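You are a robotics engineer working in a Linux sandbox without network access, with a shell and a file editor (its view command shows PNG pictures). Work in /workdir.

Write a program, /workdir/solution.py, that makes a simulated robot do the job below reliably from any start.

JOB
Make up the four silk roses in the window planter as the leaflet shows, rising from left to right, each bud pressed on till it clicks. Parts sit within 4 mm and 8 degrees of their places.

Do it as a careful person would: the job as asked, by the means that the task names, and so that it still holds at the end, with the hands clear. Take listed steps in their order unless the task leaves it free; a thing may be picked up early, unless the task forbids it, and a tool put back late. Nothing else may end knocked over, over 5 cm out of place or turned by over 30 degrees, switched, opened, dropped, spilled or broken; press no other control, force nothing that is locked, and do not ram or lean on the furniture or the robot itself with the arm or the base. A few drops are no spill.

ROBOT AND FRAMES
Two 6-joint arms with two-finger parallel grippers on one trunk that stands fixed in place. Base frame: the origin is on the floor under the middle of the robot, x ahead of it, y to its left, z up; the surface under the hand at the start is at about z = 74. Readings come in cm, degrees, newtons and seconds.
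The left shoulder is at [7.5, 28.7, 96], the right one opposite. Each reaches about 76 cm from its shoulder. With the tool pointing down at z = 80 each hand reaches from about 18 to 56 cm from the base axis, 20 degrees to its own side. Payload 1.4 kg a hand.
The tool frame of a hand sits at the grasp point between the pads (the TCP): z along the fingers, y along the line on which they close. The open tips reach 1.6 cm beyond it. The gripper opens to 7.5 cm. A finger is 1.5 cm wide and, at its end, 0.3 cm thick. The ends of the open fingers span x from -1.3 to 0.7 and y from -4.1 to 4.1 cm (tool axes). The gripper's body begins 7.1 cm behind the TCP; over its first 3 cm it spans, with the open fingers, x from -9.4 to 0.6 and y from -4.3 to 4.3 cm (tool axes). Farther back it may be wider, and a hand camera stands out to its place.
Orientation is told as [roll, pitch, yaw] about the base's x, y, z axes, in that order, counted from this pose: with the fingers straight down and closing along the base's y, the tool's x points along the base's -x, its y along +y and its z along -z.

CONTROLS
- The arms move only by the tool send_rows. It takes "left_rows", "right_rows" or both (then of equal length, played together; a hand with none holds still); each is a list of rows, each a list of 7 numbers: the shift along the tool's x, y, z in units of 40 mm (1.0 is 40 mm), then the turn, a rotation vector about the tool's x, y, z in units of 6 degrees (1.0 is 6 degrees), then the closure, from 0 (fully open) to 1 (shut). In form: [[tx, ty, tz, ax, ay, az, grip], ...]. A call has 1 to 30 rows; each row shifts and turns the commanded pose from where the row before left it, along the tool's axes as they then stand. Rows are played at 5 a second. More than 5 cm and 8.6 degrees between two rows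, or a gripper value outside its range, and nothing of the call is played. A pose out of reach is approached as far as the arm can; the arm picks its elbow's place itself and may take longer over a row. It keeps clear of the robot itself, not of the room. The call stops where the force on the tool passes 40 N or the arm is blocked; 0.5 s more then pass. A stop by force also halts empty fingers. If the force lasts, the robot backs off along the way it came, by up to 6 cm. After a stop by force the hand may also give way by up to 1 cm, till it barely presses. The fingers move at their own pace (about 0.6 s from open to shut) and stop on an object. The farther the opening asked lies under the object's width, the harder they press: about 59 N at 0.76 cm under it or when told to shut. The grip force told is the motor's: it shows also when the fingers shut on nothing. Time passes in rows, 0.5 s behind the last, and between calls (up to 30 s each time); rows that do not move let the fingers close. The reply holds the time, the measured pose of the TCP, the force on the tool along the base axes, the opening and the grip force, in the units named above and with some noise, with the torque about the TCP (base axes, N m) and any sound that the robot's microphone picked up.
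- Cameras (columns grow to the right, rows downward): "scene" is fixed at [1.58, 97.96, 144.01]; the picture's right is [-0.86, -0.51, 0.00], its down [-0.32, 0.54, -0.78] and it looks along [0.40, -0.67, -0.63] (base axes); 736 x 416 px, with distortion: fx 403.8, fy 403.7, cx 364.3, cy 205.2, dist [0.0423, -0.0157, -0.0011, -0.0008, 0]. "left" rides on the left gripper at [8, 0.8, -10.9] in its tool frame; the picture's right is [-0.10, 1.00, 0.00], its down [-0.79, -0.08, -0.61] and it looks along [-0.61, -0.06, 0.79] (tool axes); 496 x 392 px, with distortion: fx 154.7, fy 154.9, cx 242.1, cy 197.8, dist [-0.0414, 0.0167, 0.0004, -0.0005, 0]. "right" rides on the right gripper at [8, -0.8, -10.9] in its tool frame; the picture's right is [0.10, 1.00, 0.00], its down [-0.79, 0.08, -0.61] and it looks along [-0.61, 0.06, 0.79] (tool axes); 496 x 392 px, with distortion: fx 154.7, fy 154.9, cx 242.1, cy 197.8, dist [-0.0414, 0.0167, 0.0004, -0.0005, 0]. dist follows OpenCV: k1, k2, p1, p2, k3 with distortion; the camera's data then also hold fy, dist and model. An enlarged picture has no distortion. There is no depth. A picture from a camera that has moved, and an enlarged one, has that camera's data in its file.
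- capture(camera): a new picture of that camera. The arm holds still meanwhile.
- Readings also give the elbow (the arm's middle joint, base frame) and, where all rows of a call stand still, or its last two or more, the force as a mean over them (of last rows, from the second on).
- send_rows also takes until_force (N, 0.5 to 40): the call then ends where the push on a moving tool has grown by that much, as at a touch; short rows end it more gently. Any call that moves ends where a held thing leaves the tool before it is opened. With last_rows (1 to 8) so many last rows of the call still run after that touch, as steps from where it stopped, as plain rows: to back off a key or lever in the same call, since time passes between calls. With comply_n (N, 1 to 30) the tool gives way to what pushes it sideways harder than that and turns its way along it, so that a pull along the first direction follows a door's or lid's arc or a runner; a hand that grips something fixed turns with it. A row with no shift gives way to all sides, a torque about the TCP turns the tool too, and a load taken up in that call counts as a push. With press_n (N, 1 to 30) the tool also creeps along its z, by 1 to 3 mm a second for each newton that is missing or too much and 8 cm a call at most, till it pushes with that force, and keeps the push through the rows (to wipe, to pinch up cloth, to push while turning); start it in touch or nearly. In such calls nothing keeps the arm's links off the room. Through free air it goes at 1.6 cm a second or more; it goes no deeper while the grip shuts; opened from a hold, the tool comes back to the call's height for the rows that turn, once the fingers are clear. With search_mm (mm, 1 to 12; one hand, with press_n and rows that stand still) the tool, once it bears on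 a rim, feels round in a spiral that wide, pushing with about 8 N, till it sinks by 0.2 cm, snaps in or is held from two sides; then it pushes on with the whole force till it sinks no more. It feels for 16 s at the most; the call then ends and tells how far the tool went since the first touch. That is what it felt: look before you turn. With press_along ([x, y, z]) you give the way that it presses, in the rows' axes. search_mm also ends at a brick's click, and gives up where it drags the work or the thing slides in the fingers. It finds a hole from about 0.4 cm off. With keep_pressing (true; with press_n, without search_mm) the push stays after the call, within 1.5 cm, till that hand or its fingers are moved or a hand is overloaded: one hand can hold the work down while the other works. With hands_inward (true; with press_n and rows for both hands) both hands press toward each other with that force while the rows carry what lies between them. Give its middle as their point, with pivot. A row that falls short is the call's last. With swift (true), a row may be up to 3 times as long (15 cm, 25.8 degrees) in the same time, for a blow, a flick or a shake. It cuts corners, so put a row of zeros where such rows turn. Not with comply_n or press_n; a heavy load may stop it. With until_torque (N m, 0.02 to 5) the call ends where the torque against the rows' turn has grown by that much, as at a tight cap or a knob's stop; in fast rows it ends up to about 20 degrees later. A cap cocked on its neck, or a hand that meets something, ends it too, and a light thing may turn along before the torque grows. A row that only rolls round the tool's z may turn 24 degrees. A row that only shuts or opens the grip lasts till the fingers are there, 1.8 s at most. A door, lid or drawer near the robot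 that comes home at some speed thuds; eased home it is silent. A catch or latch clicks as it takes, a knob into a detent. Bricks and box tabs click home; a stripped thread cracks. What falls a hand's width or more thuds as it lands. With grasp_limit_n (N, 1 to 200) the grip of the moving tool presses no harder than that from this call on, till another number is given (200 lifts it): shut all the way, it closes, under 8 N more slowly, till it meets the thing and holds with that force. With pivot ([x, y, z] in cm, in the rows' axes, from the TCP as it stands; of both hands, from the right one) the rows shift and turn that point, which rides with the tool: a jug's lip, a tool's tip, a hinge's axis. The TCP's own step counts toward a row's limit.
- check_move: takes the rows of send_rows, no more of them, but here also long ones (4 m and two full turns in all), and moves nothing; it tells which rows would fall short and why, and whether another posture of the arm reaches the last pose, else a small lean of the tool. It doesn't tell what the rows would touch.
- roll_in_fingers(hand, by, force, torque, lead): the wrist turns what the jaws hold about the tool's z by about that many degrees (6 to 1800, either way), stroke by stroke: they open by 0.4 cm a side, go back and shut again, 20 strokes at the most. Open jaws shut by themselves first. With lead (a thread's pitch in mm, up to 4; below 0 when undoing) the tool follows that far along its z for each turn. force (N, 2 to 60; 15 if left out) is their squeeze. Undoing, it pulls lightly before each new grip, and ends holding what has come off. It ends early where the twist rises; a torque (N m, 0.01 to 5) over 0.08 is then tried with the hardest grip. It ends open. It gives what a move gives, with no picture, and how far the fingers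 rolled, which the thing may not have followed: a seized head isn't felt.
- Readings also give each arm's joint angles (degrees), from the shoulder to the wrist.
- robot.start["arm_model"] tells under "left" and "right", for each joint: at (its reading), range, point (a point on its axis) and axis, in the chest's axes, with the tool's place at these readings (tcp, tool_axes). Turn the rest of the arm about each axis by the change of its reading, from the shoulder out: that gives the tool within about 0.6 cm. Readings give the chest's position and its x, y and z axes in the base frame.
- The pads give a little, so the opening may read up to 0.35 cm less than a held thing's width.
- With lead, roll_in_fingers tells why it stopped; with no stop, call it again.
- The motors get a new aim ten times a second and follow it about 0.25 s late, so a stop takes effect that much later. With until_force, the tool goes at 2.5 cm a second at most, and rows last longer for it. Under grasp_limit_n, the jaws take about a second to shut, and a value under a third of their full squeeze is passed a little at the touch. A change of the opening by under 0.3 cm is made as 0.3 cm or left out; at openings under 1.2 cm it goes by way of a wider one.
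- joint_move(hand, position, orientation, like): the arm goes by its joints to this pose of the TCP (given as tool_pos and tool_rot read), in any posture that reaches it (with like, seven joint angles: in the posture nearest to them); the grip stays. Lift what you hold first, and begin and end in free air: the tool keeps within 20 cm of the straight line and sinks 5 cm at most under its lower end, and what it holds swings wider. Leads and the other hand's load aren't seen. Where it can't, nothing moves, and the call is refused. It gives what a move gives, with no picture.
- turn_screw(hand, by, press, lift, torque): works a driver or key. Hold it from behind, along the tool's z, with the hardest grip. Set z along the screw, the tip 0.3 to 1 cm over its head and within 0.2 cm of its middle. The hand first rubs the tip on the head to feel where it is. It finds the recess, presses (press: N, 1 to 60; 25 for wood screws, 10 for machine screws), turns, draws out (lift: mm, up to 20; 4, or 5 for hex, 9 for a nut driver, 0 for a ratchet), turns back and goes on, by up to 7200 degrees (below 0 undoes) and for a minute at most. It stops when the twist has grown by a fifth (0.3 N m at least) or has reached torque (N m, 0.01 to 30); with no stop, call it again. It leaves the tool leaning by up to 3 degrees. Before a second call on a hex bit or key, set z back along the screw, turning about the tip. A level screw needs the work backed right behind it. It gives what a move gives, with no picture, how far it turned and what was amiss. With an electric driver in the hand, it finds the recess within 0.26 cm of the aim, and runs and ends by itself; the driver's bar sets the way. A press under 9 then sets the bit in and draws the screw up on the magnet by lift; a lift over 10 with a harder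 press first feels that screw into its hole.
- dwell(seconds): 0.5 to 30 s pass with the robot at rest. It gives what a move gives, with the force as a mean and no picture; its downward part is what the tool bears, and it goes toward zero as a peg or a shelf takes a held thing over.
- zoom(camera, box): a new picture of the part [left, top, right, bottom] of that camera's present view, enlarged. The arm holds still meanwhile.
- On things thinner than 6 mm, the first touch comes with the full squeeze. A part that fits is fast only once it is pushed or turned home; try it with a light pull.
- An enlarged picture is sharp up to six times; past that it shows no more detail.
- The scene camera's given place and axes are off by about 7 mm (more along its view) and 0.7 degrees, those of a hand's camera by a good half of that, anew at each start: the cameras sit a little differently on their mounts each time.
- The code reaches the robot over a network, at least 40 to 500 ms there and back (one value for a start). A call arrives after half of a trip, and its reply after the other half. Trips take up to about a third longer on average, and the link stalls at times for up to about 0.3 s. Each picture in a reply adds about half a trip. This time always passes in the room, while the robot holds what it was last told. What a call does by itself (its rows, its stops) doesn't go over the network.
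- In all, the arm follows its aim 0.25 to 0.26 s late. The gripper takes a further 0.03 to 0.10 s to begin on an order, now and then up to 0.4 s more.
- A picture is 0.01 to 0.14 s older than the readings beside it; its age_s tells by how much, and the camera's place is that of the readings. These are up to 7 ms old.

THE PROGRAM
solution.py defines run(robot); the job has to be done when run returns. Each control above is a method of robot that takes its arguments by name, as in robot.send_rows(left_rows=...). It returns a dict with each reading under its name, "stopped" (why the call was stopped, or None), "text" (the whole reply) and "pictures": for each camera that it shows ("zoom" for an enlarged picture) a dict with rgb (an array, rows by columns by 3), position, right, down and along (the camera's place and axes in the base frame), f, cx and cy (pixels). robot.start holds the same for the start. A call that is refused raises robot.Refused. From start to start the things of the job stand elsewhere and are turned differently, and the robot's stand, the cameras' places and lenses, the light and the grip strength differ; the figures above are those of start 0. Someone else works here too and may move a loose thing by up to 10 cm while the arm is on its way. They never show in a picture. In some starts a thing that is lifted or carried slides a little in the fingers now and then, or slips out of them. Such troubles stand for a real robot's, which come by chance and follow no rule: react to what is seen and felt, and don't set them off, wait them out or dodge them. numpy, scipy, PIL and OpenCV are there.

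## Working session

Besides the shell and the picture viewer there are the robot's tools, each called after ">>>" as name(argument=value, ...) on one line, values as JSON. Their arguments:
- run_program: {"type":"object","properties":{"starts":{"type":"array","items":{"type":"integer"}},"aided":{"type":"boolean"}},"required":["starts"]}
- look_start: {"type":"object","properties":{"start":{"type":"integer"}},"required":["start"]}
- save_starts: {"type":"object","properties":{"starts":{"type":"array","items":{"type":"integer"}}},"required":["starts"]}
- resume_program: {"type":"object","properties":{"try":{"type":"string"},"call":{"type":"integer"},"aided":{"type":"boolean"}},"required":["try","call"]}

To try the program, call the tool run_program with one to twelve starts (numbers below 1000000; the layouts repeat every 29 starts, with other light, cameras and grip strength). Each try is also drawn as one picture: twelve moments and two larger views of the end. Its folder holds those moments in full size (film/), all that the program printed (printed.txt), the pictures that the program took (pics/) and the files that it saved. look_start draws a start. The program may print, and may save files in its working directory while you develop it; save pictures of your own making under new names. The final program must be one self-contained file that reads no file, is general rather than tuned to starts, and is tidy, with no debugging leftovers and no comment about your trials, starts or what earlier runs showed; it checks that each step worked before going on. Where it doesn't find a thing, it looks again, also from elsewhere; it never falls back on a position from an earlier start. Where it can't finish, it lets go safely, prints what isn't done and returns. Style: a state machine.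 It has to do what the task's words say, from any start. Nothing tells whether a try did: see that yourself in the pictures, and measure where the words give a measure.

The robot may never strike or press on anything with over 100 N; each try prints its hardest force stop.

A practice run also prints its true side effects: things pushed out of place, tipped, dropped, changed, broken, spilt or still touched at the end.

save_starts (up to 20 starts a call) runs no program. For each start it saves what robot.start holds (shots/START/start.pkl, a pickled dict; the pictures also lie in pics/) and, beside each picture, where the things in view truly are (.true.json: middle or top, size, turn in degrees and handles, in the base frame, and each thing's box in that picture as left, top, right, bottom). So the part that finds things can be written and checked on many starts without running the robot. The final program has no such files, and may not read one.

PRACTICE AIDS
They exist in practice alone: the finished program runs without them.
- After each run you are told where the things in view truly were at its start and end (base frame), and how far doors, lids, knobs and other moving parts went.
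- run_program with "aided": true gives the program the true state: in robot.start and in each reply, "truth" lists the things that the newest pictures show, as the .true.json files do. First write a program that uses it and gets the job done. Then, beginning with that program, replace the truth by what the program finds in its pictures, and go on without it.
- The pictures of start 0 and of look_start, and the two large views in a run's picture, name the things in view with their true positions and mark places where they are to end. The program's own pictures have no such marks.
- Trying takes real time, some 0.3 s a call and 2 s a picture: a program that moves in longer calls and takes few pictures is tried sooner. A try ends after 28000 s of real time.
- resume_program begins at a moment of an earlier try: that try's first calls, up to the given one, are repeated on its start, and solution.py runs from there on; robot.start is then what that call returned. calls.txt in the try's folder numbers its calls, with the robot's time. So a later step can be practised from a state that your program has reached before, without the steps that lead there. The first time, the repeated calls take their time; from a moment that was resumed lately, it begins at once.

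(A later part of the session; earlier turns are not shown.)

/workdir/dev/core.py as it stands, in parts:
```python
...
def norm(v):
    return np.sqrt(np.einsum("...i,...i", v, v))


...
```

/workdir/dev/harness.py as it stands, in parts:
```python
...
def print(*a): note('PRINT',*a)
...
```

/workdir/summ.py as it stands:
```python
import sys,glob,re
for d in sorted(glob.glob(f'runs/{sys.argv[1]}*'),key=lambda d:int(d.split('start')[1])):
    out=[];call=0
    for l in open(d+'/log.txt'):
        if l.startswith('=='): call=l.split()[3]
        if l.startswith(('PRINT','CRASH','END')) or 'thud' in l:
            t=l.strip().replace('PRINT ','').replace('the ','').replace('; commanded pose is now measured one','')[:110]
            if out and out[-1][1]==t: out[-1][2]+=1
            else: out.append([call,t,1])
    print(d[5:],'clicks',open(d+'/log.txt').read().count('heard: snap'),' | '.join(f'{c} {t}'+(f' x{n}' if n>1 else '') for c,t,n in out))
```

>>> run_program(starts=[128,129,130,131,132,133,134,135,136,137,138,139])

```text
start 128: the program ran to its end; ended at 1698 s after 852 calls; force stops 0; side effects: none; picture: runs/029_start128/film.png
truly, at the start (base frame, cm): window planter middle [43.4, 31.2, 76.5], turned -90.0 degrees; short rose stem middle [41.6, 59.5, 81.4], turned -99.0 degrees; leaf sprig middle [26.0, 62.2, 76.0], turned 134.0 degrees; rose calyx middle [24.0, 45.7, 74.8], turned 135.0 degrees; yellow petal ring middle [41.2, -16.9, 75.2], turned -104.0 degrees; middle rose stem middle [43.0, 68.3, 82.4], turned -99.0 degrees; leaf sprig middle [30.3, 78.8, 76.0], turned -179.0 degrees; rose calyx middle [25.6, 25.3, 74.8], turned -96.0 degrees; pink petal ring middle [25.8, -20.4, 75.2], turned 171.0 degrees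; tall rose stem middle [40.8, 55.0, 83.4], turned -99.0 degrees; leaf sprig middle [24.3, 52.3, 76.0], turned 90.0 degrees; rose calyx middle [43.3, 3.2, 74.8], turned -73.0 degrees; red petal ring middle [50.3, 5.0, 75.2], turned 11.0 degrees; tallest rose stem middle [42.3, 63.9, 84.4], turned -99.0 degrees; leaf sprig middle [50.6, 38.9, 76.0], turned -2.0 degrees; rose calyx middle [53.0, 21.7, 74.8], turned 38.0 degrees
truly, at the end (base frame, cm): window planter middle [43.4, 31.2, 76.5], turned -90.0 degrees; leaf sprig middle [43.5, 43.1, 83.2], turned 139.0 degrees; rose calyx middle [43.6, 27.2, 90.0], turned 16.0 degrees; yellow petal ring middle [43.5, 43.1, 88.0], turned -10.0 degrees; middle rose stem middle [43.5, 35.1, 83.0], turned -73.0 degrees; leaf sprig middle [43.5, 35.2, 85.2], turned 136.0 degrees; rose calyx middle [43.6, 19.2, 92.0], turned 144.0 degrees; pink petal ring middle [43.5, 35.2, 90.0], turned -97.0 degrees; tall rose stem middle [43.4, 27.1, 84.0], turned -120.0 degrees; leaf sprig middle [43.4, 27.1, 87.2], turned -41.0 degrees; rose calyx middle [43.6, 43.0, 86.0], turned -38.0 degrees; red petal ring middle [43.4, 27.1, 92.0], turned 31.0 degrees; tallest rose stem middle [43.5, 19.1, 85.0], turned -169.0 degrees; leaf sprig middle [43.6, 19.2, 89.2], turned -41.0 degrees; rose calyx middle [43.4, 35.3, 88.0], turned 129.0 degrees; purple petal ring middle [43.8, 19.1, 94.0], turned 120.0 degrees

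start 129: the program ran to its end; ended at 2287 s after 1118 calls; force stops 0; side effects: none; picture: runs/029_start129/film.png
truly, at the start (base frame, cm): window planter middle [51.0, 23.1, 76.5], turned -88.0 degrees; short rose stem middle [44.9, 48.0, 81.4], turned -92.0 degrees; leaf sprig middle [34.5, 27.6, 76.0], turned -148.0 degrees; rose calyx middle [20.2, 16.4, 74.8], turned -26.0 degrees; yellow petal ring middle [48.6, -1.8, 75.2], turned -34.0 degrees; middle rose stem middle [45.3, 57.0, 82.4], turned -92.0 degrees; leaf sprig middle [23.6, 45.0, 76.0], turned 26.0 degrees; rose calyx middle [39.2, 11.7, 74.8], turned 104.0 degrees; pink petal ring middle [42.5, -16.2, 75.2], turned 117.0 degrees; tall rose stem middle [44.8, 43.5, 83.4], turned -92.0 degrees; leaf sprig middle [33.5, 53.4, 77.2], turned -80.0 degrees; rose calyx middle [28.7, 12.3, 76.0], turned 48.0 degrees; red petal ring middle [53.6, -21.8, 75.2], turned -151.0 degrees; tallest rose stem middle [45.1, 52.5, 84.4], turned -92.0 degrees; leaf sprig middle [50.1, 65.0, 76.0], turned 128.0 degrees; rose calyx middle [22.1, 5.6, 74.8], turned -60.0 degrees
truly, at the end (base frame, cm): window planter middle [51.0, 23.1, 76.5], turned -88.0 degrees; short rose stem middle [50.7, 35.1, 82.0], turned -99.0 degrees; leaf sprig middle [51.0, 27.1, 85.2], turned 142.0 degrees; rose calyx middle [51.4, 10.9, 92.0], turned -117.0 degrees; yellow petal ring middle [50.7, 35.1, 88.0], turned 11.0 degrees; middle rose stem middle [51.0, 27.1, 83.0], turned -111.0 degrees; leaf sprig middle [51.4, 11.1, 89.2], turned -39.0 degrees; rose calyx middle [51.0, 27.2, 88.0], turned 82.0 degrees; pink petal ring middle [51.0, 27.1, 90.0], turned -169.0 degrees; tall rose stem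 middle [51.2, 19.1, 84.0], turned -131.0 degrees; leaf sprig middle [50.7, 35.1, 83.2], turned -40.0 degrees; rose calyx middle [50.6, 35.2, 86.0], turned 130.0 degrees; red petal ring middle [51.2, 19.1, 92.0], turned -104.0 degrees; tallest rose stem middle [51.4, 11.1, 85.0], turned -144.0 degrees; leaf sprig middle [51.1, 19.1, 87.2], turned 140.0 degrees; rose calyx middle [51.2, 18.9, 90.0], turned -91.0 degrees

start 130: the program ran to its end; ended at 2076 s after 970 calls; force stops 0; side effects: none; picture: runs/029_start130/film.png
truly, at the start (base frame, cm): window planter middle [42.8, 30.3, 76.5], turned -117.0 degrees; short rose stem middle [52.7, 60.5, 81.4], turned -65.0 degrees; leaf sprig middle [37.0, 69.1, 77.2], turned -42.0 degrees; rose calyx middle [24.3, 55.8, 74.8], turned 5.0 degrees; yellow petal ring middle [48.1, -0.7, 75.2], turned -59.0 degrees; middle rose stem middle [48.9, 68.7, 82.4], turned -65.0 degrees; leaf sprig middle [23.4, 62.4, 76.0], turned -70.0 degrees; rose calyx middle [22.4, 32.6, 74.8], turned -135.0 degrees; pink petal ring middle [48.8, 8.8, 75.2], turned -56.0 degrees; tall rose stem middle [54.7, 56.5, 83.4], turned -65.0 degrees; leaf sprig middle [23.7, 72.2, 76.0], turned 162.0 degrees; rose calyx middle [19.2, 10.6, 74.8], turned -54.0 degrees; red petal ring middle [21.0, -1.0, 75.2], turned 149.0 degrees; tallest rose stem middle [50.8, 64.6, 84.4], turned -65.0 degrees; leaf sprig middle [19.3, 47.1, 76.0], turned 10.0 degrees; rose calyx middle [24.1, 24.9, 76.0], turned -146.0 degrees
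truly, at the end (base frame, cm): window planter middle [42.8, 30.3, 76.5], turned -117.0 degrees; short rose stem middle [48.2, 41.0, 82.0], turned -117.0 degrees; leaf sprig middle [44.6, 33.8, 85.2], turned -67.0 degrees; rose calyx middle [44.8, 33.9, 88.0], turned 22.0 degrees; yellow petal ring middle [48.2, 41.0, 88.0], turned -12.0 degrees; middle rose stem middle [44.6, 33.8, 83.0], turned -145.0 degrees; leaf sprig middle [41.1, 26.7, 87.2], turned 113.0 degrees; rose calyx middle [37.4, 19.7, 92.0], turned 105.0 degrees; pink petal ring middle [44.6, 33.8, 90.0], turned -39.0 degrees; tall rose stem middle [41.0, 26.7, 84.0], turned -132.0 degrees; leaf sprig middle [48.2, 41.0, 83.2], turned 114.0 degrees; rose calyx middle [41.2, 26.8, 90.0], turned 9.0 degrees; red petal ring middle [41.1, 26.7, 92.0], turned -33.0 degrees; tallest rose stem middle [37.4, 19.5, 85.0], turned -84.0 degrees; leaf sprig middle [37.4, 19.6, 89.2], turned 113.0 degrees; rose calyx middle [48.3, 40.9, 86.0], turned -35.0 degrees

start 131: the program ran to its end; ended at 1705 s after 775 calls; force stops 0; side effects: none; picture: runs/029_start131/film.png
truly, at the start (base frame, cm): window planter middle [46.8, 19.5, 76.5], turned -95.0 degrees; short rose stem middle [53.6, 46.4, 81.4], turned -74.0 degrees; leaf sprig middle [50.8, 64.5, 76.0], turned 121.0 degrees; rose calyx middle [35.2, 35.9, 74.8], turned -2.0 degrees; yellow petal ring middle [57.8, 15.7, 75.2], turned 76.0 degrees; middle rose stem middle [51.0, 55.0, 82.4], turned -74.0 degrees; leaf sprig middle [38.3, 67.2, 75.0], turned 122.0 degrees; rose calyx middle [37.4, 25.0, 74.8], turned -123.0 degrees; pink petal ring middle [50.5, -31.4, 75.2], turned -142.0 degrees; tall rose stem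 middle [54.8, 42.1, 83.4], turned -74.0 degrees; leaf sprig middle [29.9, 51.8, 76.0], turned 149.0 degrees; rose calyx middle [27.0, 29.0, 74.8], turned 80.0 degrees; red petal ring middle [49.3, -18.0, 75.2], turned 159.0 degrees; tallest rose stem middle [52.3, 50.7, 84.4], turned -74.0 degrees; leaf sprig middle [31.6, 61.9, 76.0], turned -7.0 degrees; rose calyx middle [25.7, 34.9, 74.8], turned -28.0 degrees
truly, at the end (base frame, cm): window planter middle [46.8, 19.5, 76.5], turned -95.0 degrees; short rose stem middle [47.8, 31.4, 82.0], turned -146.0 degrees; leaf sprig middle [46.5, 15.5, 87.2], turned 136.0 degrees; rose calyx middle [46.4, 15.3, 90.0], turned -110.0 degrees; yellow petal ring middle [47.8, 31.4, 88.0], turned -175.0 degrees; middle rose stem middle [47.1, 23.5, 83.0], turned -82.0 degrees; leaf sprig middle [45.8, 7.5, 89.2], turned 136.0 degrees; rose calyx middle [47.1, 23.3, 88.0], turned -100.0 degrees; pink petal ring middle [47.1, 23.5, 90.0], turned -68.0 degrees; tall rose stem middle [46.4, 15.5, 84.0], turned -120.0 degrees; leaf sprig middle [47.1, 23.5, 85.2], turned 134.0 degrees; rose calyx middle [45.9, 7.4, 92.0], turned -52.0 degrees; red petal ring middle [46.5, 15.5, 92.0], turned -133.0 degrees; tallest rose stem middle [45.8, 7.5, 85.0], turned -134.0 degrees; leaf sprig middle [47.8, 31.4, 83.2], turned -45.0 degrees; rose calyx middle [47.7, 31.3, 86.0], turned -125.0 degrees

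start 132: the program ran to its end; ended at 1653 s after 820 calls; force stops 0; side effects: none; picture: runs/029_start132/film.png
truly, at the start (base frame, cm): window planter middle [41.1, 20.2, 76.5], turned -92.0 degrees; short rose stem middle [52.5, 44.7, 81.4], turned -89.0 degrees; leaf sprig middle [36.8, 69.1, 76.0], turned 131.0 degrees; rose calyx middle [25.8, 52.9, 74.8], turned 170.0 degrees; yellow petal ring middle [51.8, -7.5, 75.2], turned 70.0 degrees; middle rose stem middle [52.3, 53.7, 82.4], turned -89.0 degrees; leaf sprig middle [54.0, 66.7, 76.0], turned 2.0 degrees; rose calyx middle [57.4, 26.3, 74.8], turned -86.0 degrees; pink petal ring middle [54.8, 3.3, 75.2], turned -161.0 degrees; tall rose stem middle [52.6, 40.2, 83.4], turned -89.0 degrees; leaf sprig middle [60.4, 51.9, 76.0], turned 170.0 degrees; rose calyx middle [25.8, 24.2, 74.8], turned 12.0 degrees; red petal ring middle [23.9, -0.8, 75.2], turned 91.0 degrees; tallest rose stem middle [52.4, 49.2, 84.4], turned -89.0 degrees; leaf sprig middle [35.8, 51.0, 77.2], turned -82.0 degrees; rose calyx middle [59.5, 14.5, 74.8], turned 144.0 degrees
truly, at the end (base frame, cm): window planter middle [41.1, 20.2, 76.5], turned -92.0 degrees; short rose stem middle [41.6, 32.2, 82.0], turned -51.0 degrees; leaf sprig middle [40.7, 8.2, 89.2], turned 137.0 degrees; rose calyx middle [41.4, 24.3, 88.0], turned 53.0 degrees; yellow petal ring middle [41.6, 32.1, 88.0], turned 68.0 degrees; middle rose stem middle [41.3, 24.2, 83.0], turned -85.0 degrees; leaf sprig middle [41.0, 16.1, 87.2], turned -46.0 degrees; rose calyx middle [40.6, 8.1, 92.0], turned -159.0 degrees; pink petal ring middle [41.3, 24.2, 90.0], turned -87.0 degrees; tall rose stem middle [41.0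, 16.2, 84.0], turned -101.0 degrees; leaf sprig middle [41.3, 24.2, 85.2], turned 138.0 degrees; rose calyx middle [41.7, 32.0, 86.0], turned -63.0 degrees; red petal ring middle [41.0, 16.2, 92.0], turned 154.0 degrees; tallest rose stem middle [40.7, 8.2, 85.0], turned -146.0 degrees; leaf sprig middle [41.6, 32.2, 83.2], turned 138.0 degrees; rose calyx middle [40.8, 16.3, 90.0], turned 137.0 degrees

start 133: the program ran to its end; ended at 1761 s after 875 calls; force stops 0; side effects: none; picture: runs/029_start133/film.png
truly, at the start (base frame, cm): window planter middle [38.9, 22.3, 76.5], turned -92.0 degrees; short rose stem middle [50.4, 44.6, 81.4], turned -83.0 degrees; leaf sprig middle [34.9, 67.2, 76.0], turned -172.0 degrees; rose calyx middle [22.2, 30.1, 74.8], turned -1.0 degrees; yellow petal ring middle [27.3, -30.2, 75.2], turned 85.0 degrees; middle rose stem middle [49.3, 53.5, 82.4], turned -83.0 degrees; leaf sprig middle [23.2, 62.8, 76.0], turned -74.0 degrees; rose calyx middle [22.3, 36.6, 74.8], turned -168.0 degrees; pink petal ring middle [44.8, -1.1, 75.2], turned -42.0 degrees; tall rose stem middle [50.9, 40.1, 83.4], turned -83.0 degrees; leaf sprig middle [40.1, 57.9, 76.0], turned -178.0 degrees; rose calyx middle [51.2, 10.4, 74.8], turned -100.0 degrees; red petal ring middle [57.9, -27.8, 75.2], turned -30.0 degrees; tallest rose stem middle [49.8, 49.0, 84.4], turned -83.0 degrees; leaf sprig middle [22.0, 43.1, 76.0], turned -82.0 degrees; rose calyx middle [50.3, 21.2, 74.8], turned -116.0 degrees
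truly, at the end (base frame, cm): window planter middle [38.9, 22.3, 76.5], turned -92.0 degrees; short rose stem middle [39.3, 34.3, 82.0], turned -43.0 degrees; leaf sprig middle [39.1, 26.3, 85.2], turned 137.0 degrees; rose calyx middle [38.6, 10.4, 92.0], turned 70.0 degrees; yellow petal ring middle [39.3, 34.2, 88.0], turned -117.0 degrees; middle rose stem middle [39.0, 26.3, 83.0], turned -164.0 degrees; leaf sprig middle [38.8, 18.2, 87.2], turned 138.0 degrees; rose calyx middle [39.0, 18.2, 90.0], turned -10.0 degrees; pink petal ring middle [39.1, 26.2, 90.0], turned 73.0 degrees; tall rose stem middle [38.7, 18.2, 84.0], turned -149.0 degrees; leaf sprig middle [39.4, 34.2, 83.2], turned 137.0 degrees; rose calyx middle [39.2, 26.4, 88.0], turned 19.0 degrees; red petal ring middle [38.8, 18.2, 92.0], turned -1.0 degrees; tallest rose stem middle [38.4, 10.3, 85.0], turned -116.0 degrees; leaf sprig middle [38.4, 10.3, 89.2], turned -42.0 degrees; rose calyx middle [39.4, 34.1, 86.0], turned -73.0 degrees

start 134: the program ran to its end; ended at 1973 s after 959 calls; force stops 0; side effects: none; picture: runs/029_start134/film.png
truly, at the start (base frame, cm): window planter middle [48.1, 18.2, 76.5], turned -93.0 degrees; short rose stem middle [47.3, 45.7, 81.4], turned -84.0 degrees; leaf sprig middle [22.9, 57.0, 76.0], turned -69.0 degrees; rose calyx middle [39.3, 55.9, 74.8], turned 96.0 degrees; yellow petal ring middle [53.4, -12.2, 75.2], turned 7.0 degrees; middle rose stem middle [46.3, 54.7, 82.4], turned -84.0 degrees; leaf sprig middle [38.4, 38.5, 76.0], turned 159.0 degrees; rose calyx middle [21.7, 48.5, 74.8], turned 42.0 degrees; pink petal ring middle [29.9, -39.0, 75.2], turned 72.0 degrees; tall rose stem middle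 [47.8, 41.3, 83.4], turned -84.0 degrees; leaf sprig middle [36.6, 15.3, 76.0], turned -74.0 degrees; rose calyx middle [18.7, 21.1, 74.8], turned -155.0 degrees; red petal ring middle [45.0, -20.3, 75.2], turned 25.0 degrees; tallest rose stem middle [46.8, 50.2, 84.4], turned -84.0 degrees; leaf sprig middle [29.2, 36.5, 77.2], turned -118.0 degrees; rose calyx middle [35.3, -27.4, 74.8], turned -23.0 degrees
truly, at the end (base frame, cm): window planter middle [48.1, 18.2, 76.5], turned -93.0 degrees; short rose stem middle [48.8, 30.2, 82.0], turned -81.0 degrees; leaf sprig middle [48.9, 30.1, 83.2], turned 136.0 degrees; rose calyx middle [48.4, 22.4, 88.0], turned 81.0 degrees; yellow petal ring middle [48.9, 30.2, 88.0], turned 56.0 degrees; middle rose stem middle [48.3, 22.2, 83.0], turned -133.0 degrees; leaf sprig middle [47.9, 14.2, 87.2], turned 137.0 degrees; rose calyx middle [48.9, 30.0, 86.0], turned -86.0 degrees; pink petal ring middle [48.4, 22.2, 90.0], turned -98.0 degrees; tall rose stem middle [47.9, 14.2, 84.0], turned -114.0 degrees; leaf sprig middle [48.4, 22.2, 85.2], turned -44.0 degrees; rose calyx middle [47.7, 6.4, 92.0], turned 56.0 degrees; red petal ring middle [47.9, 14.2, 92.0], turned 76.0 degrees; tallest rose stem middle [47.5, 6.2, 85.0], turned -142.0 degrees; leaf sprig middle [47.6, 6.2, 89.2], turned 136.0 degrees; rose calyx middle [48.1, 14.3, 90.0], turned 31.0 degrees

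start 135: the program ran to its end; ended at 1469 s after 756 calls; force stops 0; side effects: none; picture: runs/029_start135/film.png
truly, at the start (base frame, cm): window planter middle [45.9, 19.1, 76.5], turned -90.0 degrees; short rose stem middle [51.8, 45.2, 81.4], turned -95.0 degrees; leaf sprig middle [42.6, 46.8, 75.2], turned 141.0 degrees; rose calyx middle [59.5, 39.2, 74.8], turned -25.0 degrees; yellow petal ring middle [45.3, -26.6, 75.2], turned -6.0 degrees; middle rose stem middle [52.5, 54.2, 82.4], turned -95.0 degrees; leaf sprig middle [29.3, 38.1, 76.0], turned -46.0 degrees; rose calyx middle [53.8, 33.7, 74.8], turned -25.0 degrees; pink petal ring middle [36.2, -32.2, 75.2], turned -43.0 degrees; tall rose stem middle [51.4, 40.7, 83.4], turned -95.0 degrees; leaf sprig middle [38.3, 57.7, 77.2], turned -91.0 degrees; rose calyx middle [23.9, 25.4, 74.8], turned -163.0 degrees; red petal ring middle [51.4, -2.6, 75.2], turned 1.0 degrees; tallest rose stem middle [52.1, 49.7, 84.4], turned -95.0 degrees; leaf sprig middle [27.8, 51.0, 76.0], turned -4.0 degrees; rose calyx middle [55.1, 15.3, 74.8], turned 59.0 degrees
truly, at the end (base frame, cm): window planter middle [45.9, 19.1, 76.5], turned -90.0 degrees; short rose stem middle [45.9, 31.1, 82.0], turned -66.0 degrees; leaf sprig middle [46.0, 7.1, 89.2], turned 139.0 degrees; rose calyx middle [46.1, 31.1, 86.0], turned -12.0 degrees; yellow petal ring middle [46.0, 31.2, 88.0], turned 34.0 degrees; middle rose stem middle [45.9, 23.1, 83.0], turned -91.0 degrees; leaf sprig middle [46.0, 15.1, 87.2], turned -41.0 degrees; rose calyx middle [46.1, 15.0, 90.0], turned -49.0 degrees; pink petal ring middle [45.9, 23.2, 90.0], turned -74.0 degrees; tall rose stem middle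 [46.0, 15.1, 84.0], turned -126.0 degrees; leaf sprig middle [46.0, 31.1, 83.2], turned 140.0 degrees; rose calyx middle [46.0, 6.9, 92.0], turned -84.0 degrees; red petal ring middle [46.0, 15.1, 92.0], turned 11.0 degrees; tallest rose stem middle [46.0, 7.1, 85.0], turned -149.0 degrees; leaf sprig middle [45.9, 23.1, 85.2], turned -41.0 degrees; rose calyx middle [45.8, 23.2, 88.0], turned 155.0 degrees

start 136: the program ran to its end; ended at 2186 s after 908 calls; force stops 1, the hardest at 40 N; side effects: none; picture: runs/029_start136/film.png
truly, at the start (base frame, cm): window planter middle [40.2, 28.5, 76.5], turned -90.0 degrees; short rose stem middle [43.7, 58.1, 81.4], turned -90.0 degrees; leaf sprig middle [45.1, 76.9, 76.0], turned 47.0 degrees; rose calyx middle [22.0, 47.2, 74.8], turned -49.0 degrees; yellow petal ring middle [55.4, 10.6, 75.2], turned -51.0 degrees; middle rose stem middle [43.6, 67.1, 82.4], turned -90.0 degrees; leaf sprig middle [52.9, 49.2, 76.0], turned 17.0 degrees; rose calyx middle [19.9, 40.0, 74.8], turned -141.0 degrees; pink petal ring middle [47.1, 2.0, 75.2], turned -82.0 degrees; tall rose stem middle [43.7, 53.6, 83.4], turned -90.0 degrees; leaf sprig middle [26.5, 71.5, 76.0], turned 16.0 degrees; rose calyx middle [32.2, 24.6, 74.8], turned 94.0 degrees; red petal ring middle [21.4, -16.1, 75.2], turned 95.0 degrees; tallest rose stem middle [43.7, 62.6, 84.4], turned -90.0 degrees; leaf sprig middle [38.7, 54.5, 75.2], turned -23.0 degrees; rose calyx middle [28.5, 39.0, 76.0], turned -93.0 degrees
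truly, at the end (base frame, cm): window planter middle [40.3, 28.5, 76.5], turned -90.0 degrees; short rose stem middle [40.4, 40.5, 82.0], turned -46.0 degrees; leaf sprig middle [40.3, 24.4, 87.2], turned -41.0 degrees; rose calyx middle [40.5, 40.4, 86.0], turned -34.0 degrees; yellow petal ring middle [40.4, 40.5, 88.0], turned -78.0 degrees; middle rose stem middle [40.4, 32.5, 83.0], turned -61.0 degrees; leaf sprig middle [40.4, 32.5, 85.2], turned -41.0 degrees; rose calyx middle [40.4, 24.3, 90.0], turned -74.0 degrees; pink petal ring middle [40.4, 32.5, 90.0], turned -100.0 degrees; tall rose stem middle [40.3, 24.5, 84.0], turned -101.0 degrees; leaf sprig middle [40.4, 40.4, 83.2], turned -39.0 degrees; rose calyx middle [40.3, 32.6, 88.0], turned 144.0 degrees; red petal ring middle [40.3, 24.4, 92.0], turned -85.0 degrees; tallest rose stem middle [40.3, 16.5, 85.0], turned -136.0 degrees; leaf sprig middle [40.3, 16.5, 89.2], turned -41.0 degrees; rose calyx middle [40.2, 16.6, 92.0], turned 153.0 degrees

start 137: the program ran to its end; ended at 1811 s after 792 calls; force stops 0; side effects: none; picture: runs/029_start137/film.png
truly, at the start (base frame, cm): window planter middle [47.5, 6.4, 76.5], turned -92.0 degrees; short rose stem middle [57.0, 31.8, 81.4], turned -79.0 degrees; leaf sprig middle [30.5, 50.3, 76.0], turned 132.0 degrees; rose calyx middle [24.0, 8.3, 74.8], turned -112.0 degrees; yellow petal ring middle [58.0, 7.6, 75.2], turned 143.0 degrees; middle rose stem middle [55.4, 40.7, 82.4], turned -79.0 degrees; leaf sprig middle [45.4, 45.7, 75.0], turned 14.0 degrees; rose calyx middle [40.9, -14.9, 74.8], turned 13.0 degrees; pink petal ring middle [26.2, -28.4, 75.2], turned -155.0 degrees; tall rose stem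 middle [57.9, 27.4, 83.4], turned -79.0 degrees; leaf sprig middle [27.2, 32.4, 76.0], turned 53.0 degrees; rose calyx middle [58.8, 15.2, 74.8], turned 82.0 degrees; red petal ring middle [55.6, -23.5, 75.2], turned -4.0 degrees; tallest rose stem middle [56.2, 36.2, 84.4], turned -79.0 degrees; leaf sprig middle [52.1, 56.1, 76.0], turned -66.0 degrees; rose calyx middle [37.1, 14.5, 74.8], turned -100.0 degrees
truly, at the end (base frame, cm): window planter middle [47.5, 16.2, 76.5], turned -92.0 degrees; short rose stem middle [47.9, 28.1, 82.0], turned -76.0 degrees; leaf sprig middle [47.7, 20.1, 85.2], turned 139.0 degrees; rose calyx middle [47.8, 20.1, 88.0], turned -12.0 degrees; yellow petal ring middle [48.0, 28.1, 88.0], turned -172.0 degrees; middle rose stem middle [47.6, 20.1, 83.0], turned -86.0 degrees; leaf sprig middle [47.1, 4.1, 89.2], turned 138.0 degrees; rose calyx middle [47.5, 12.1, 90.0], turned 21.0 degrees; pink petal ring middle [47.6, 20.1, 90.0], turned -118.0 degrees; tall rose stem middle [47.3, 12.1, 84.0], turned -101.0 degrees; leaf sprig middle [47.4, 12.1, 87.2], turned -41.0 degrees; rose calyx middle [47.0, 4.2, 92.0], turned 128.0 degrees; red petal ring middle [47.3, 12.1, 92.0], turned 53.0 degrees; tallest rose stem middle [47.1, 4.2, 85.0], turned -125.0 degrees; leaf sprig middle [48.0, 28.1, 83.2], turned -40.0 degrees; rose calyx middle [48.0, 28.0, 86.0], turned -97.0 degrees

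start 138: the program ran to its end; ended at 2136 s after 1026 calls; force stops 0; side effects: none; picture: runs/029_start138/film.png
truly, at the start (base frame, cm): window planter middle [50.3, 13.9, 76.5], turned -88.0 degrees; short rose stem middle [53.7, 40.4, 81.4], turned -118.0 degrees; leaf sprig middle [38.6, 61.9, 76.0], turned -57.0 degrees; rose calyx middle [59.1, 3.1, 74.8], turned 126.0 degrees; yellow petal ring middle [65.8, -21.6, 75.2], turned 157.0 degrees; middle rose stem middle [57.9, 48.3, 82.4], turned -118.0 degrees; leaf sprig middle [31.0, 48.7, 76.0], turned 147.0 degrees; rose calyx middle [31.6, 20.3, 76.0], turned 126.0 degrees; pink petal ring middle [55.4, -25.5, 75.2], turned -64.0 degrees; tall rose stem middle [51.6, 36.4, 83.4], turned -118.0 degrees; leaf sprig middle [49.9, 63.3, 76.0], turned 2.0 degrees; rose calyx middle [58.1, 21.2, 74.8], turned -177.0 degrees; red petal ring middle [53.7, -13.8, 75.2], turned -179.0 degrees; tallest rose stem middle [55.8, 44.3, 84.4], turned -118.0 degrees; leaf sprig middle [31.5, 36.0, 76.0], turned 91.0 degrees; rose calyx middle [58.8, 14.3, 74.8], turned 0.0 degrees
truly, at the end (base frame, cm): window planter middle [50.3, 13.9, 76.5], turned -88.0 degrees; short rose stem middle [50.0, 25.9, 82.0], turned -107.0 degrees; leaf sprig middle [50.1, 25.8, 83.2], turned -37.0 degrees; rose calyx middle [50.6, 9.9, 90.0], turned 26.0 degrees; yellow petal ring middle [50.1, 25.8, 88.0], turned 160.0 degrees; middle rose stem middle [50.3, 17.9, 83.0], turned -121.0 degrees; leaf sprig middle [50.5, 9.9, 87.2], turned 141.0 degrees; rose calyx middle [50.1, 26.0, 86.0], turned 102.0 degrees; pink petal ring middle [50.2, 17.9, 90.0], turned -67.0 degrees; tall rose stem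 middle [50.4, 9.9, 84.0], turned -160.0 degrees; leaf sprig middle [50.3, 17.9, 85.2], turned -38.0 degrees; rose calyx middle [50.9, 1.9, 92.0], turned -156.0 degrees; red petal ring middle [50.5, 9.9, 92.0], turned -133.0 degrees; tallest rose stem middle [50.9, 1.9, 85.0], turned -164.0 degrees; leaf sprig middle [51.0, 1.9, 89.2], turned -39.0 degrees; rose calyx middle [50.4, 17.9, 88.0], turned 3.0 degrees

start 139: the program ran to its end; ended at 1623 s after 760 calls; force stops 0; side effects: none; picture: runs/029_start139/film.png
truly, at the start (base frame, cm): window planter middle [47.6, 21.1, 76.5], turned -87.0 degrees; short rose stem middle [48.4, 48.7, 81.4], turned -84.0 degrees; leaf sprig middle [33.8, 71.2, 76.0], turned -121.0 degrees; rose calyx middle [57.7, 48.5, 74.8], turned -117.0 degrees; yellow petal ring middle [50.3, -1.8, 75.2], turned -56.0 degrees; middle rose stem middle [47.5, 57.6, 82.4], turned -84.0 degrees; leaf sprig middle [26.9, 49.7, 76.0], turned -115.0 degrees; rose calyx middle [35.1, 38.0, 74.8], turned -110.0 degrees; pink petal ring middle [52.3, -10.5, 75.2], turned 0.0 degrees; tall rose stem middle [48.9, 44.2, 83.4], turned -84.0 degrees; leaf sprig middle [29.0, 65.4, 76.0], turned 94.0 degrees; rose calyx middle [56.3, 7.4, 74.8], turned -1.0 degrees; red petal ring middle [46.2, -23.4, 75.2], turned -126.0 degrees; tallest rose stem middle [47.9, 53.1, 84.4], turned -84.0 degrees; leaf sprig middle [50.2, 70.4, 76.0], turned -74.0 degrees; rose calyx middle [57.5, 29.9, 74.8], turned -141.0 degrees
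truly, at the end (base frame, cm): window planter middle [47.6, 21.1, 76.5], turned -87.0 degrees; short rose stem middle [46.9, 33.0, 82.0], turned -76.0 degrees; leaf sprig middle [46.9, 33.0, 83.2], turned 144.0 degrees; rose calyx middle [47.8, 16.9, 90.0], turned -138.0 degrees; yellow petal ring middle [46.9, 33.0, 88.0], turned -55.0 degrees; middle rose stem middle [47.4, 25.1, 83.0], turned -101.0 degrees; leaf sprig middle [47.9, 17.0, 87.2], turned 143.0 degrees; rose calyx middle [48.2, 9.0, 92.0], turned -154.0 degrees; pink petal ring middle [47.4, 25.1, 90.0], turned 48.0 degrees; tall rose stem middle [47.9, 17.1, 84.0], turned -117.0 degrees; leaf sprig middle [47.4, 25.1, 85.2], turned -37.0 degrees; rose calyx middle [47.1, 33.1, 86.0], turned 26.0 degrees; red petal ring middle [47.9, 17.1, 92.0], turned -143.0 degrees; tallest rose stem middle [48.3, 9.1, 85.0], turned -138.0 degrees; leaf sprig middle [48.3, 9.1, 89.2], turned 143.0 degrees; rose calyx middle [47.4, 24.9, 88.0], turned -106.0 degrees
```

```bash
cd /workdir; python summ.py 029; for d in runs/029_*; do echo $d $(grep -E "^lean|^== (STRAIGHTEN|REGRIP)|^sits.*None" $d/log.txt | python -c "
import sys,re,numpy as np
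for l in sys.stdin:
    if l.startswith('lean'):
        v=[np.array(x.split(),float) for x in re.findall(r'\[([^\]]*)\]',l)];print('%.2f/%d'%(np.linalg.norm(v[0]),len(v[1])),end=' ')
    elif l.startswith('=='): print('|'+l[3],end=' ')
"); done
```

```text
029_start128 clicks 4 308 aim: place for leaf sprig doesn't show x2 | 419 aim: calyx doesn't show in hand | 611 pick: yellow bud is no longer where it was | 720 thread: pink bud is caught 1.2 cm above its seat | 850 All four roses are made up. | 850 END done 20 t 1697.60 cpu 136.29
029_start129 clicks 4 278 aim: place for leaf sprig doesn't show x2 | 422 aim: place for calyx doesn't show | 435 aim: calyx doesn't show in hand | 463 thread: calyx is caught 2.4 cm above its seat | 473 SOUND heard: thud | 473 carry: left arm was stopped: stopped in row 22 (left hand): held thing left tool | 524 aim: calyx doesn't show in hand | 536 aim: place for calyx doesn't show | 604 check: calyx doesn't show on its seat x4 | 758 aim: calyx doesn't show in hand | 836 thread: pink petal ring is caught 1.8 cm above its seat | 1116 All four roses are made up. | 1116 END done 20 t 2287.20 cpu 304.48
029_start130 clicks 4 261 check: leaf sprig doesn't show on its seat | 299 pick: leaf sprig is no longer where it was x2 | 374 pick: hand doesn't get down to leaf sprig x2 | 770 thread: yellow bud is caught 1.1 cm above its seat | 785 thread: yellow bud is caught 1.0 cm above its seat | 801 thread: yellow bud is caught 1.1 cm above its seat | 968 All four roses are made up. | 968 END done 20 t 2076.00 cpu 234.93
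029_start131 clicks 4 386 pick: calyx is no longer where it was | 421 aim: calyx doesn't show in hand | 623 thread: yellow bud is caught 1.1 cm above its seat | 773 All four roses are made up. | 773 END done 20 t 1705.20 cpu 138.04
029_start132 clicks 4 203 pick: leaf sprig is no longer where it was | 427 aim: calyx doesn't show in hand x2 | 702 set_down: red bud has not stayed as it was set down | 818 All four roses are made up. | 818 END done 20 t 1653.30 cpu 151.56
029_start133 clicks 4 410 thread: calyx is caught 2.3 cm above its seat | 757 check: red bud doesn't show on its seat x3 | 873 Not seen in place: red bud. | 873 END done 20 t 1761.20 cpu 169.18
029_start134 clicks 4 432 thread: calyx is caught 3.5 cm above its seat | 502 thread: calyx is caught 3.4 cm above its seat | 514 aim: calyx has turned in fingers | 558 pick: hand doesn't get down to yellow petal ring | 612 pick: planter is no longer where it was | 729 pick: violet petal ring is no longer where it was | 921 thread: violet bud is caught 1.2 cm above its seat | 957 All four roses are made up. | 957 END done 20 t 1972.90 cpu 187.00
029_start135 clicks 4 425 aim: calyx doesn't show in hand x2 | 754 All four roses are made up. | 754 END done 20 t 1468.70 cpu 158.99
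029_start136 clicks 4 332 pick: fingers have missed calyx | 401 aim: calyx doesn't show in hand | 452 pick: fingers have missed calyx | 480 pick: left arm was stopped: stopped in row 11 (left hand): force on tool passed its limit at 40 N (readings ar | 507 set_down: calyx has not stayed as it was set down | 906 All four roses are made up. | 906 END done 20 t 2186.20 cpu 364.95
029_start137 clicks 4 94 carry: planter is no longer where it was | 301 check: leaf sprig doesn't show on its seat | 790 All four roses are made up. | 790 END done 20 t 1810.60 cpu 202.04
029_start138 clicks 4 235 thread: tallest stem is caught 3.7 cm above its seat | 294 check: leaf sprig doesn't show on its seat | 440 pick: calyx is no longer where it was | 529 pick: hand doesn't get down to calyx | 777 thread: yellow bud is caught 1.2 cm above its seat | 847 thread: pink bud is caught 1.2 cm above its seat | 1024 All four roses are made up. | 1024 END done 20 t 2136.00 cpu 243.68
029_start139 clicks 4 488 pick: pink petal ring is no longer where it was | 758 All four roses are made up. | 758 END done 20 t 1623.20 cpu 123.45
runs/029_start128 |S 0.18/2 0.17/2 0.16/2 0.00/2 |S 0.04/1 0.01/1 |S 0.30/2 0.19/2 0.09/2 0.06/2 |S 0.26/1 0.27/1 0.16/1 0.07/1
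runs/029_start129 |S 0.16/1 0.12/1 0.03/1 |S 0.01/1 0.05/1 0.02/1 |S 0.12/1 0.11/1 0.01/1 |S 0.17/1 0.18/1 0.17/1 0.01/1
runs/029_start130 |S 0.09/1 0.00/0 |S 0.02/1 0.01/1 |S 0.02/1 0.04/1 |S 0.18/1 0.17/1 0.08/1 0.06/1
runs/029_start131 |S 0.03/1 0.07/1 0.04/1 |S 0.06/1 0.01/1 |S 0.15/1 0.04/1 |S 0.14/1 0.00/1
runs/029_start132 |S 0.00/1 0.09/1 |S 0.16/2 0.14/2 0.03/2 |S 0.16/1 0.17/1 0.07/1 0.00/0 |S 0.17/1 0.14/1 0.03/1
runs/029_start133 |S 0.09/2 0.06/2 |S 0.34/2 0.33/2 0.28/2 0.11/2 |S 0.09/1 0.17/2 0.21/2 |S 0.15/2 0.05/2
runs/029_start134 |S 0.11/2 0.09/2 |S 0.09/1 0.02/1 |S 0.04/1 0.02/1 |S 0.16/1 0.10/1 0.09/1
runs/029_start135 |S 0.11/1 0.06/1 |S 0.17/2 0.10/2 0.01/2 |S 0.03/1 0.02/1 |S 0.02/1 0.01/1
runs/029_start136 |S 0.06/1 0.04/1 |S 0.08/2 0.03/2 |S 0.27/1 0.16/1 0.14/1 0.13/1 |S 0.34/2 0.25/2 0.18/2 0.05/2
runs/029_start137 |S 0.14/1 0.14/1 |S 0.07/2 0.07/2 |S 0.13/1 0.00/1 |S 0.09/2 0.09/2
runs/029_start138 |S 0.08/2 0.10/2 |S 0.02/1 0.04/1 |S 0.11/1 0.23/1 |R 0.21/1 |S 0.14/1 0.00/1 |S 0.26/1 0.20/1 0.20/1 0.16/1
runs/029_start139 |S 0.02/1 0.06/1 |S 0.21/2 0.20/2 0.19/2 0.03/2 |S 0.01/1 0.01/1 |S 0.06/1 0.01/1
```

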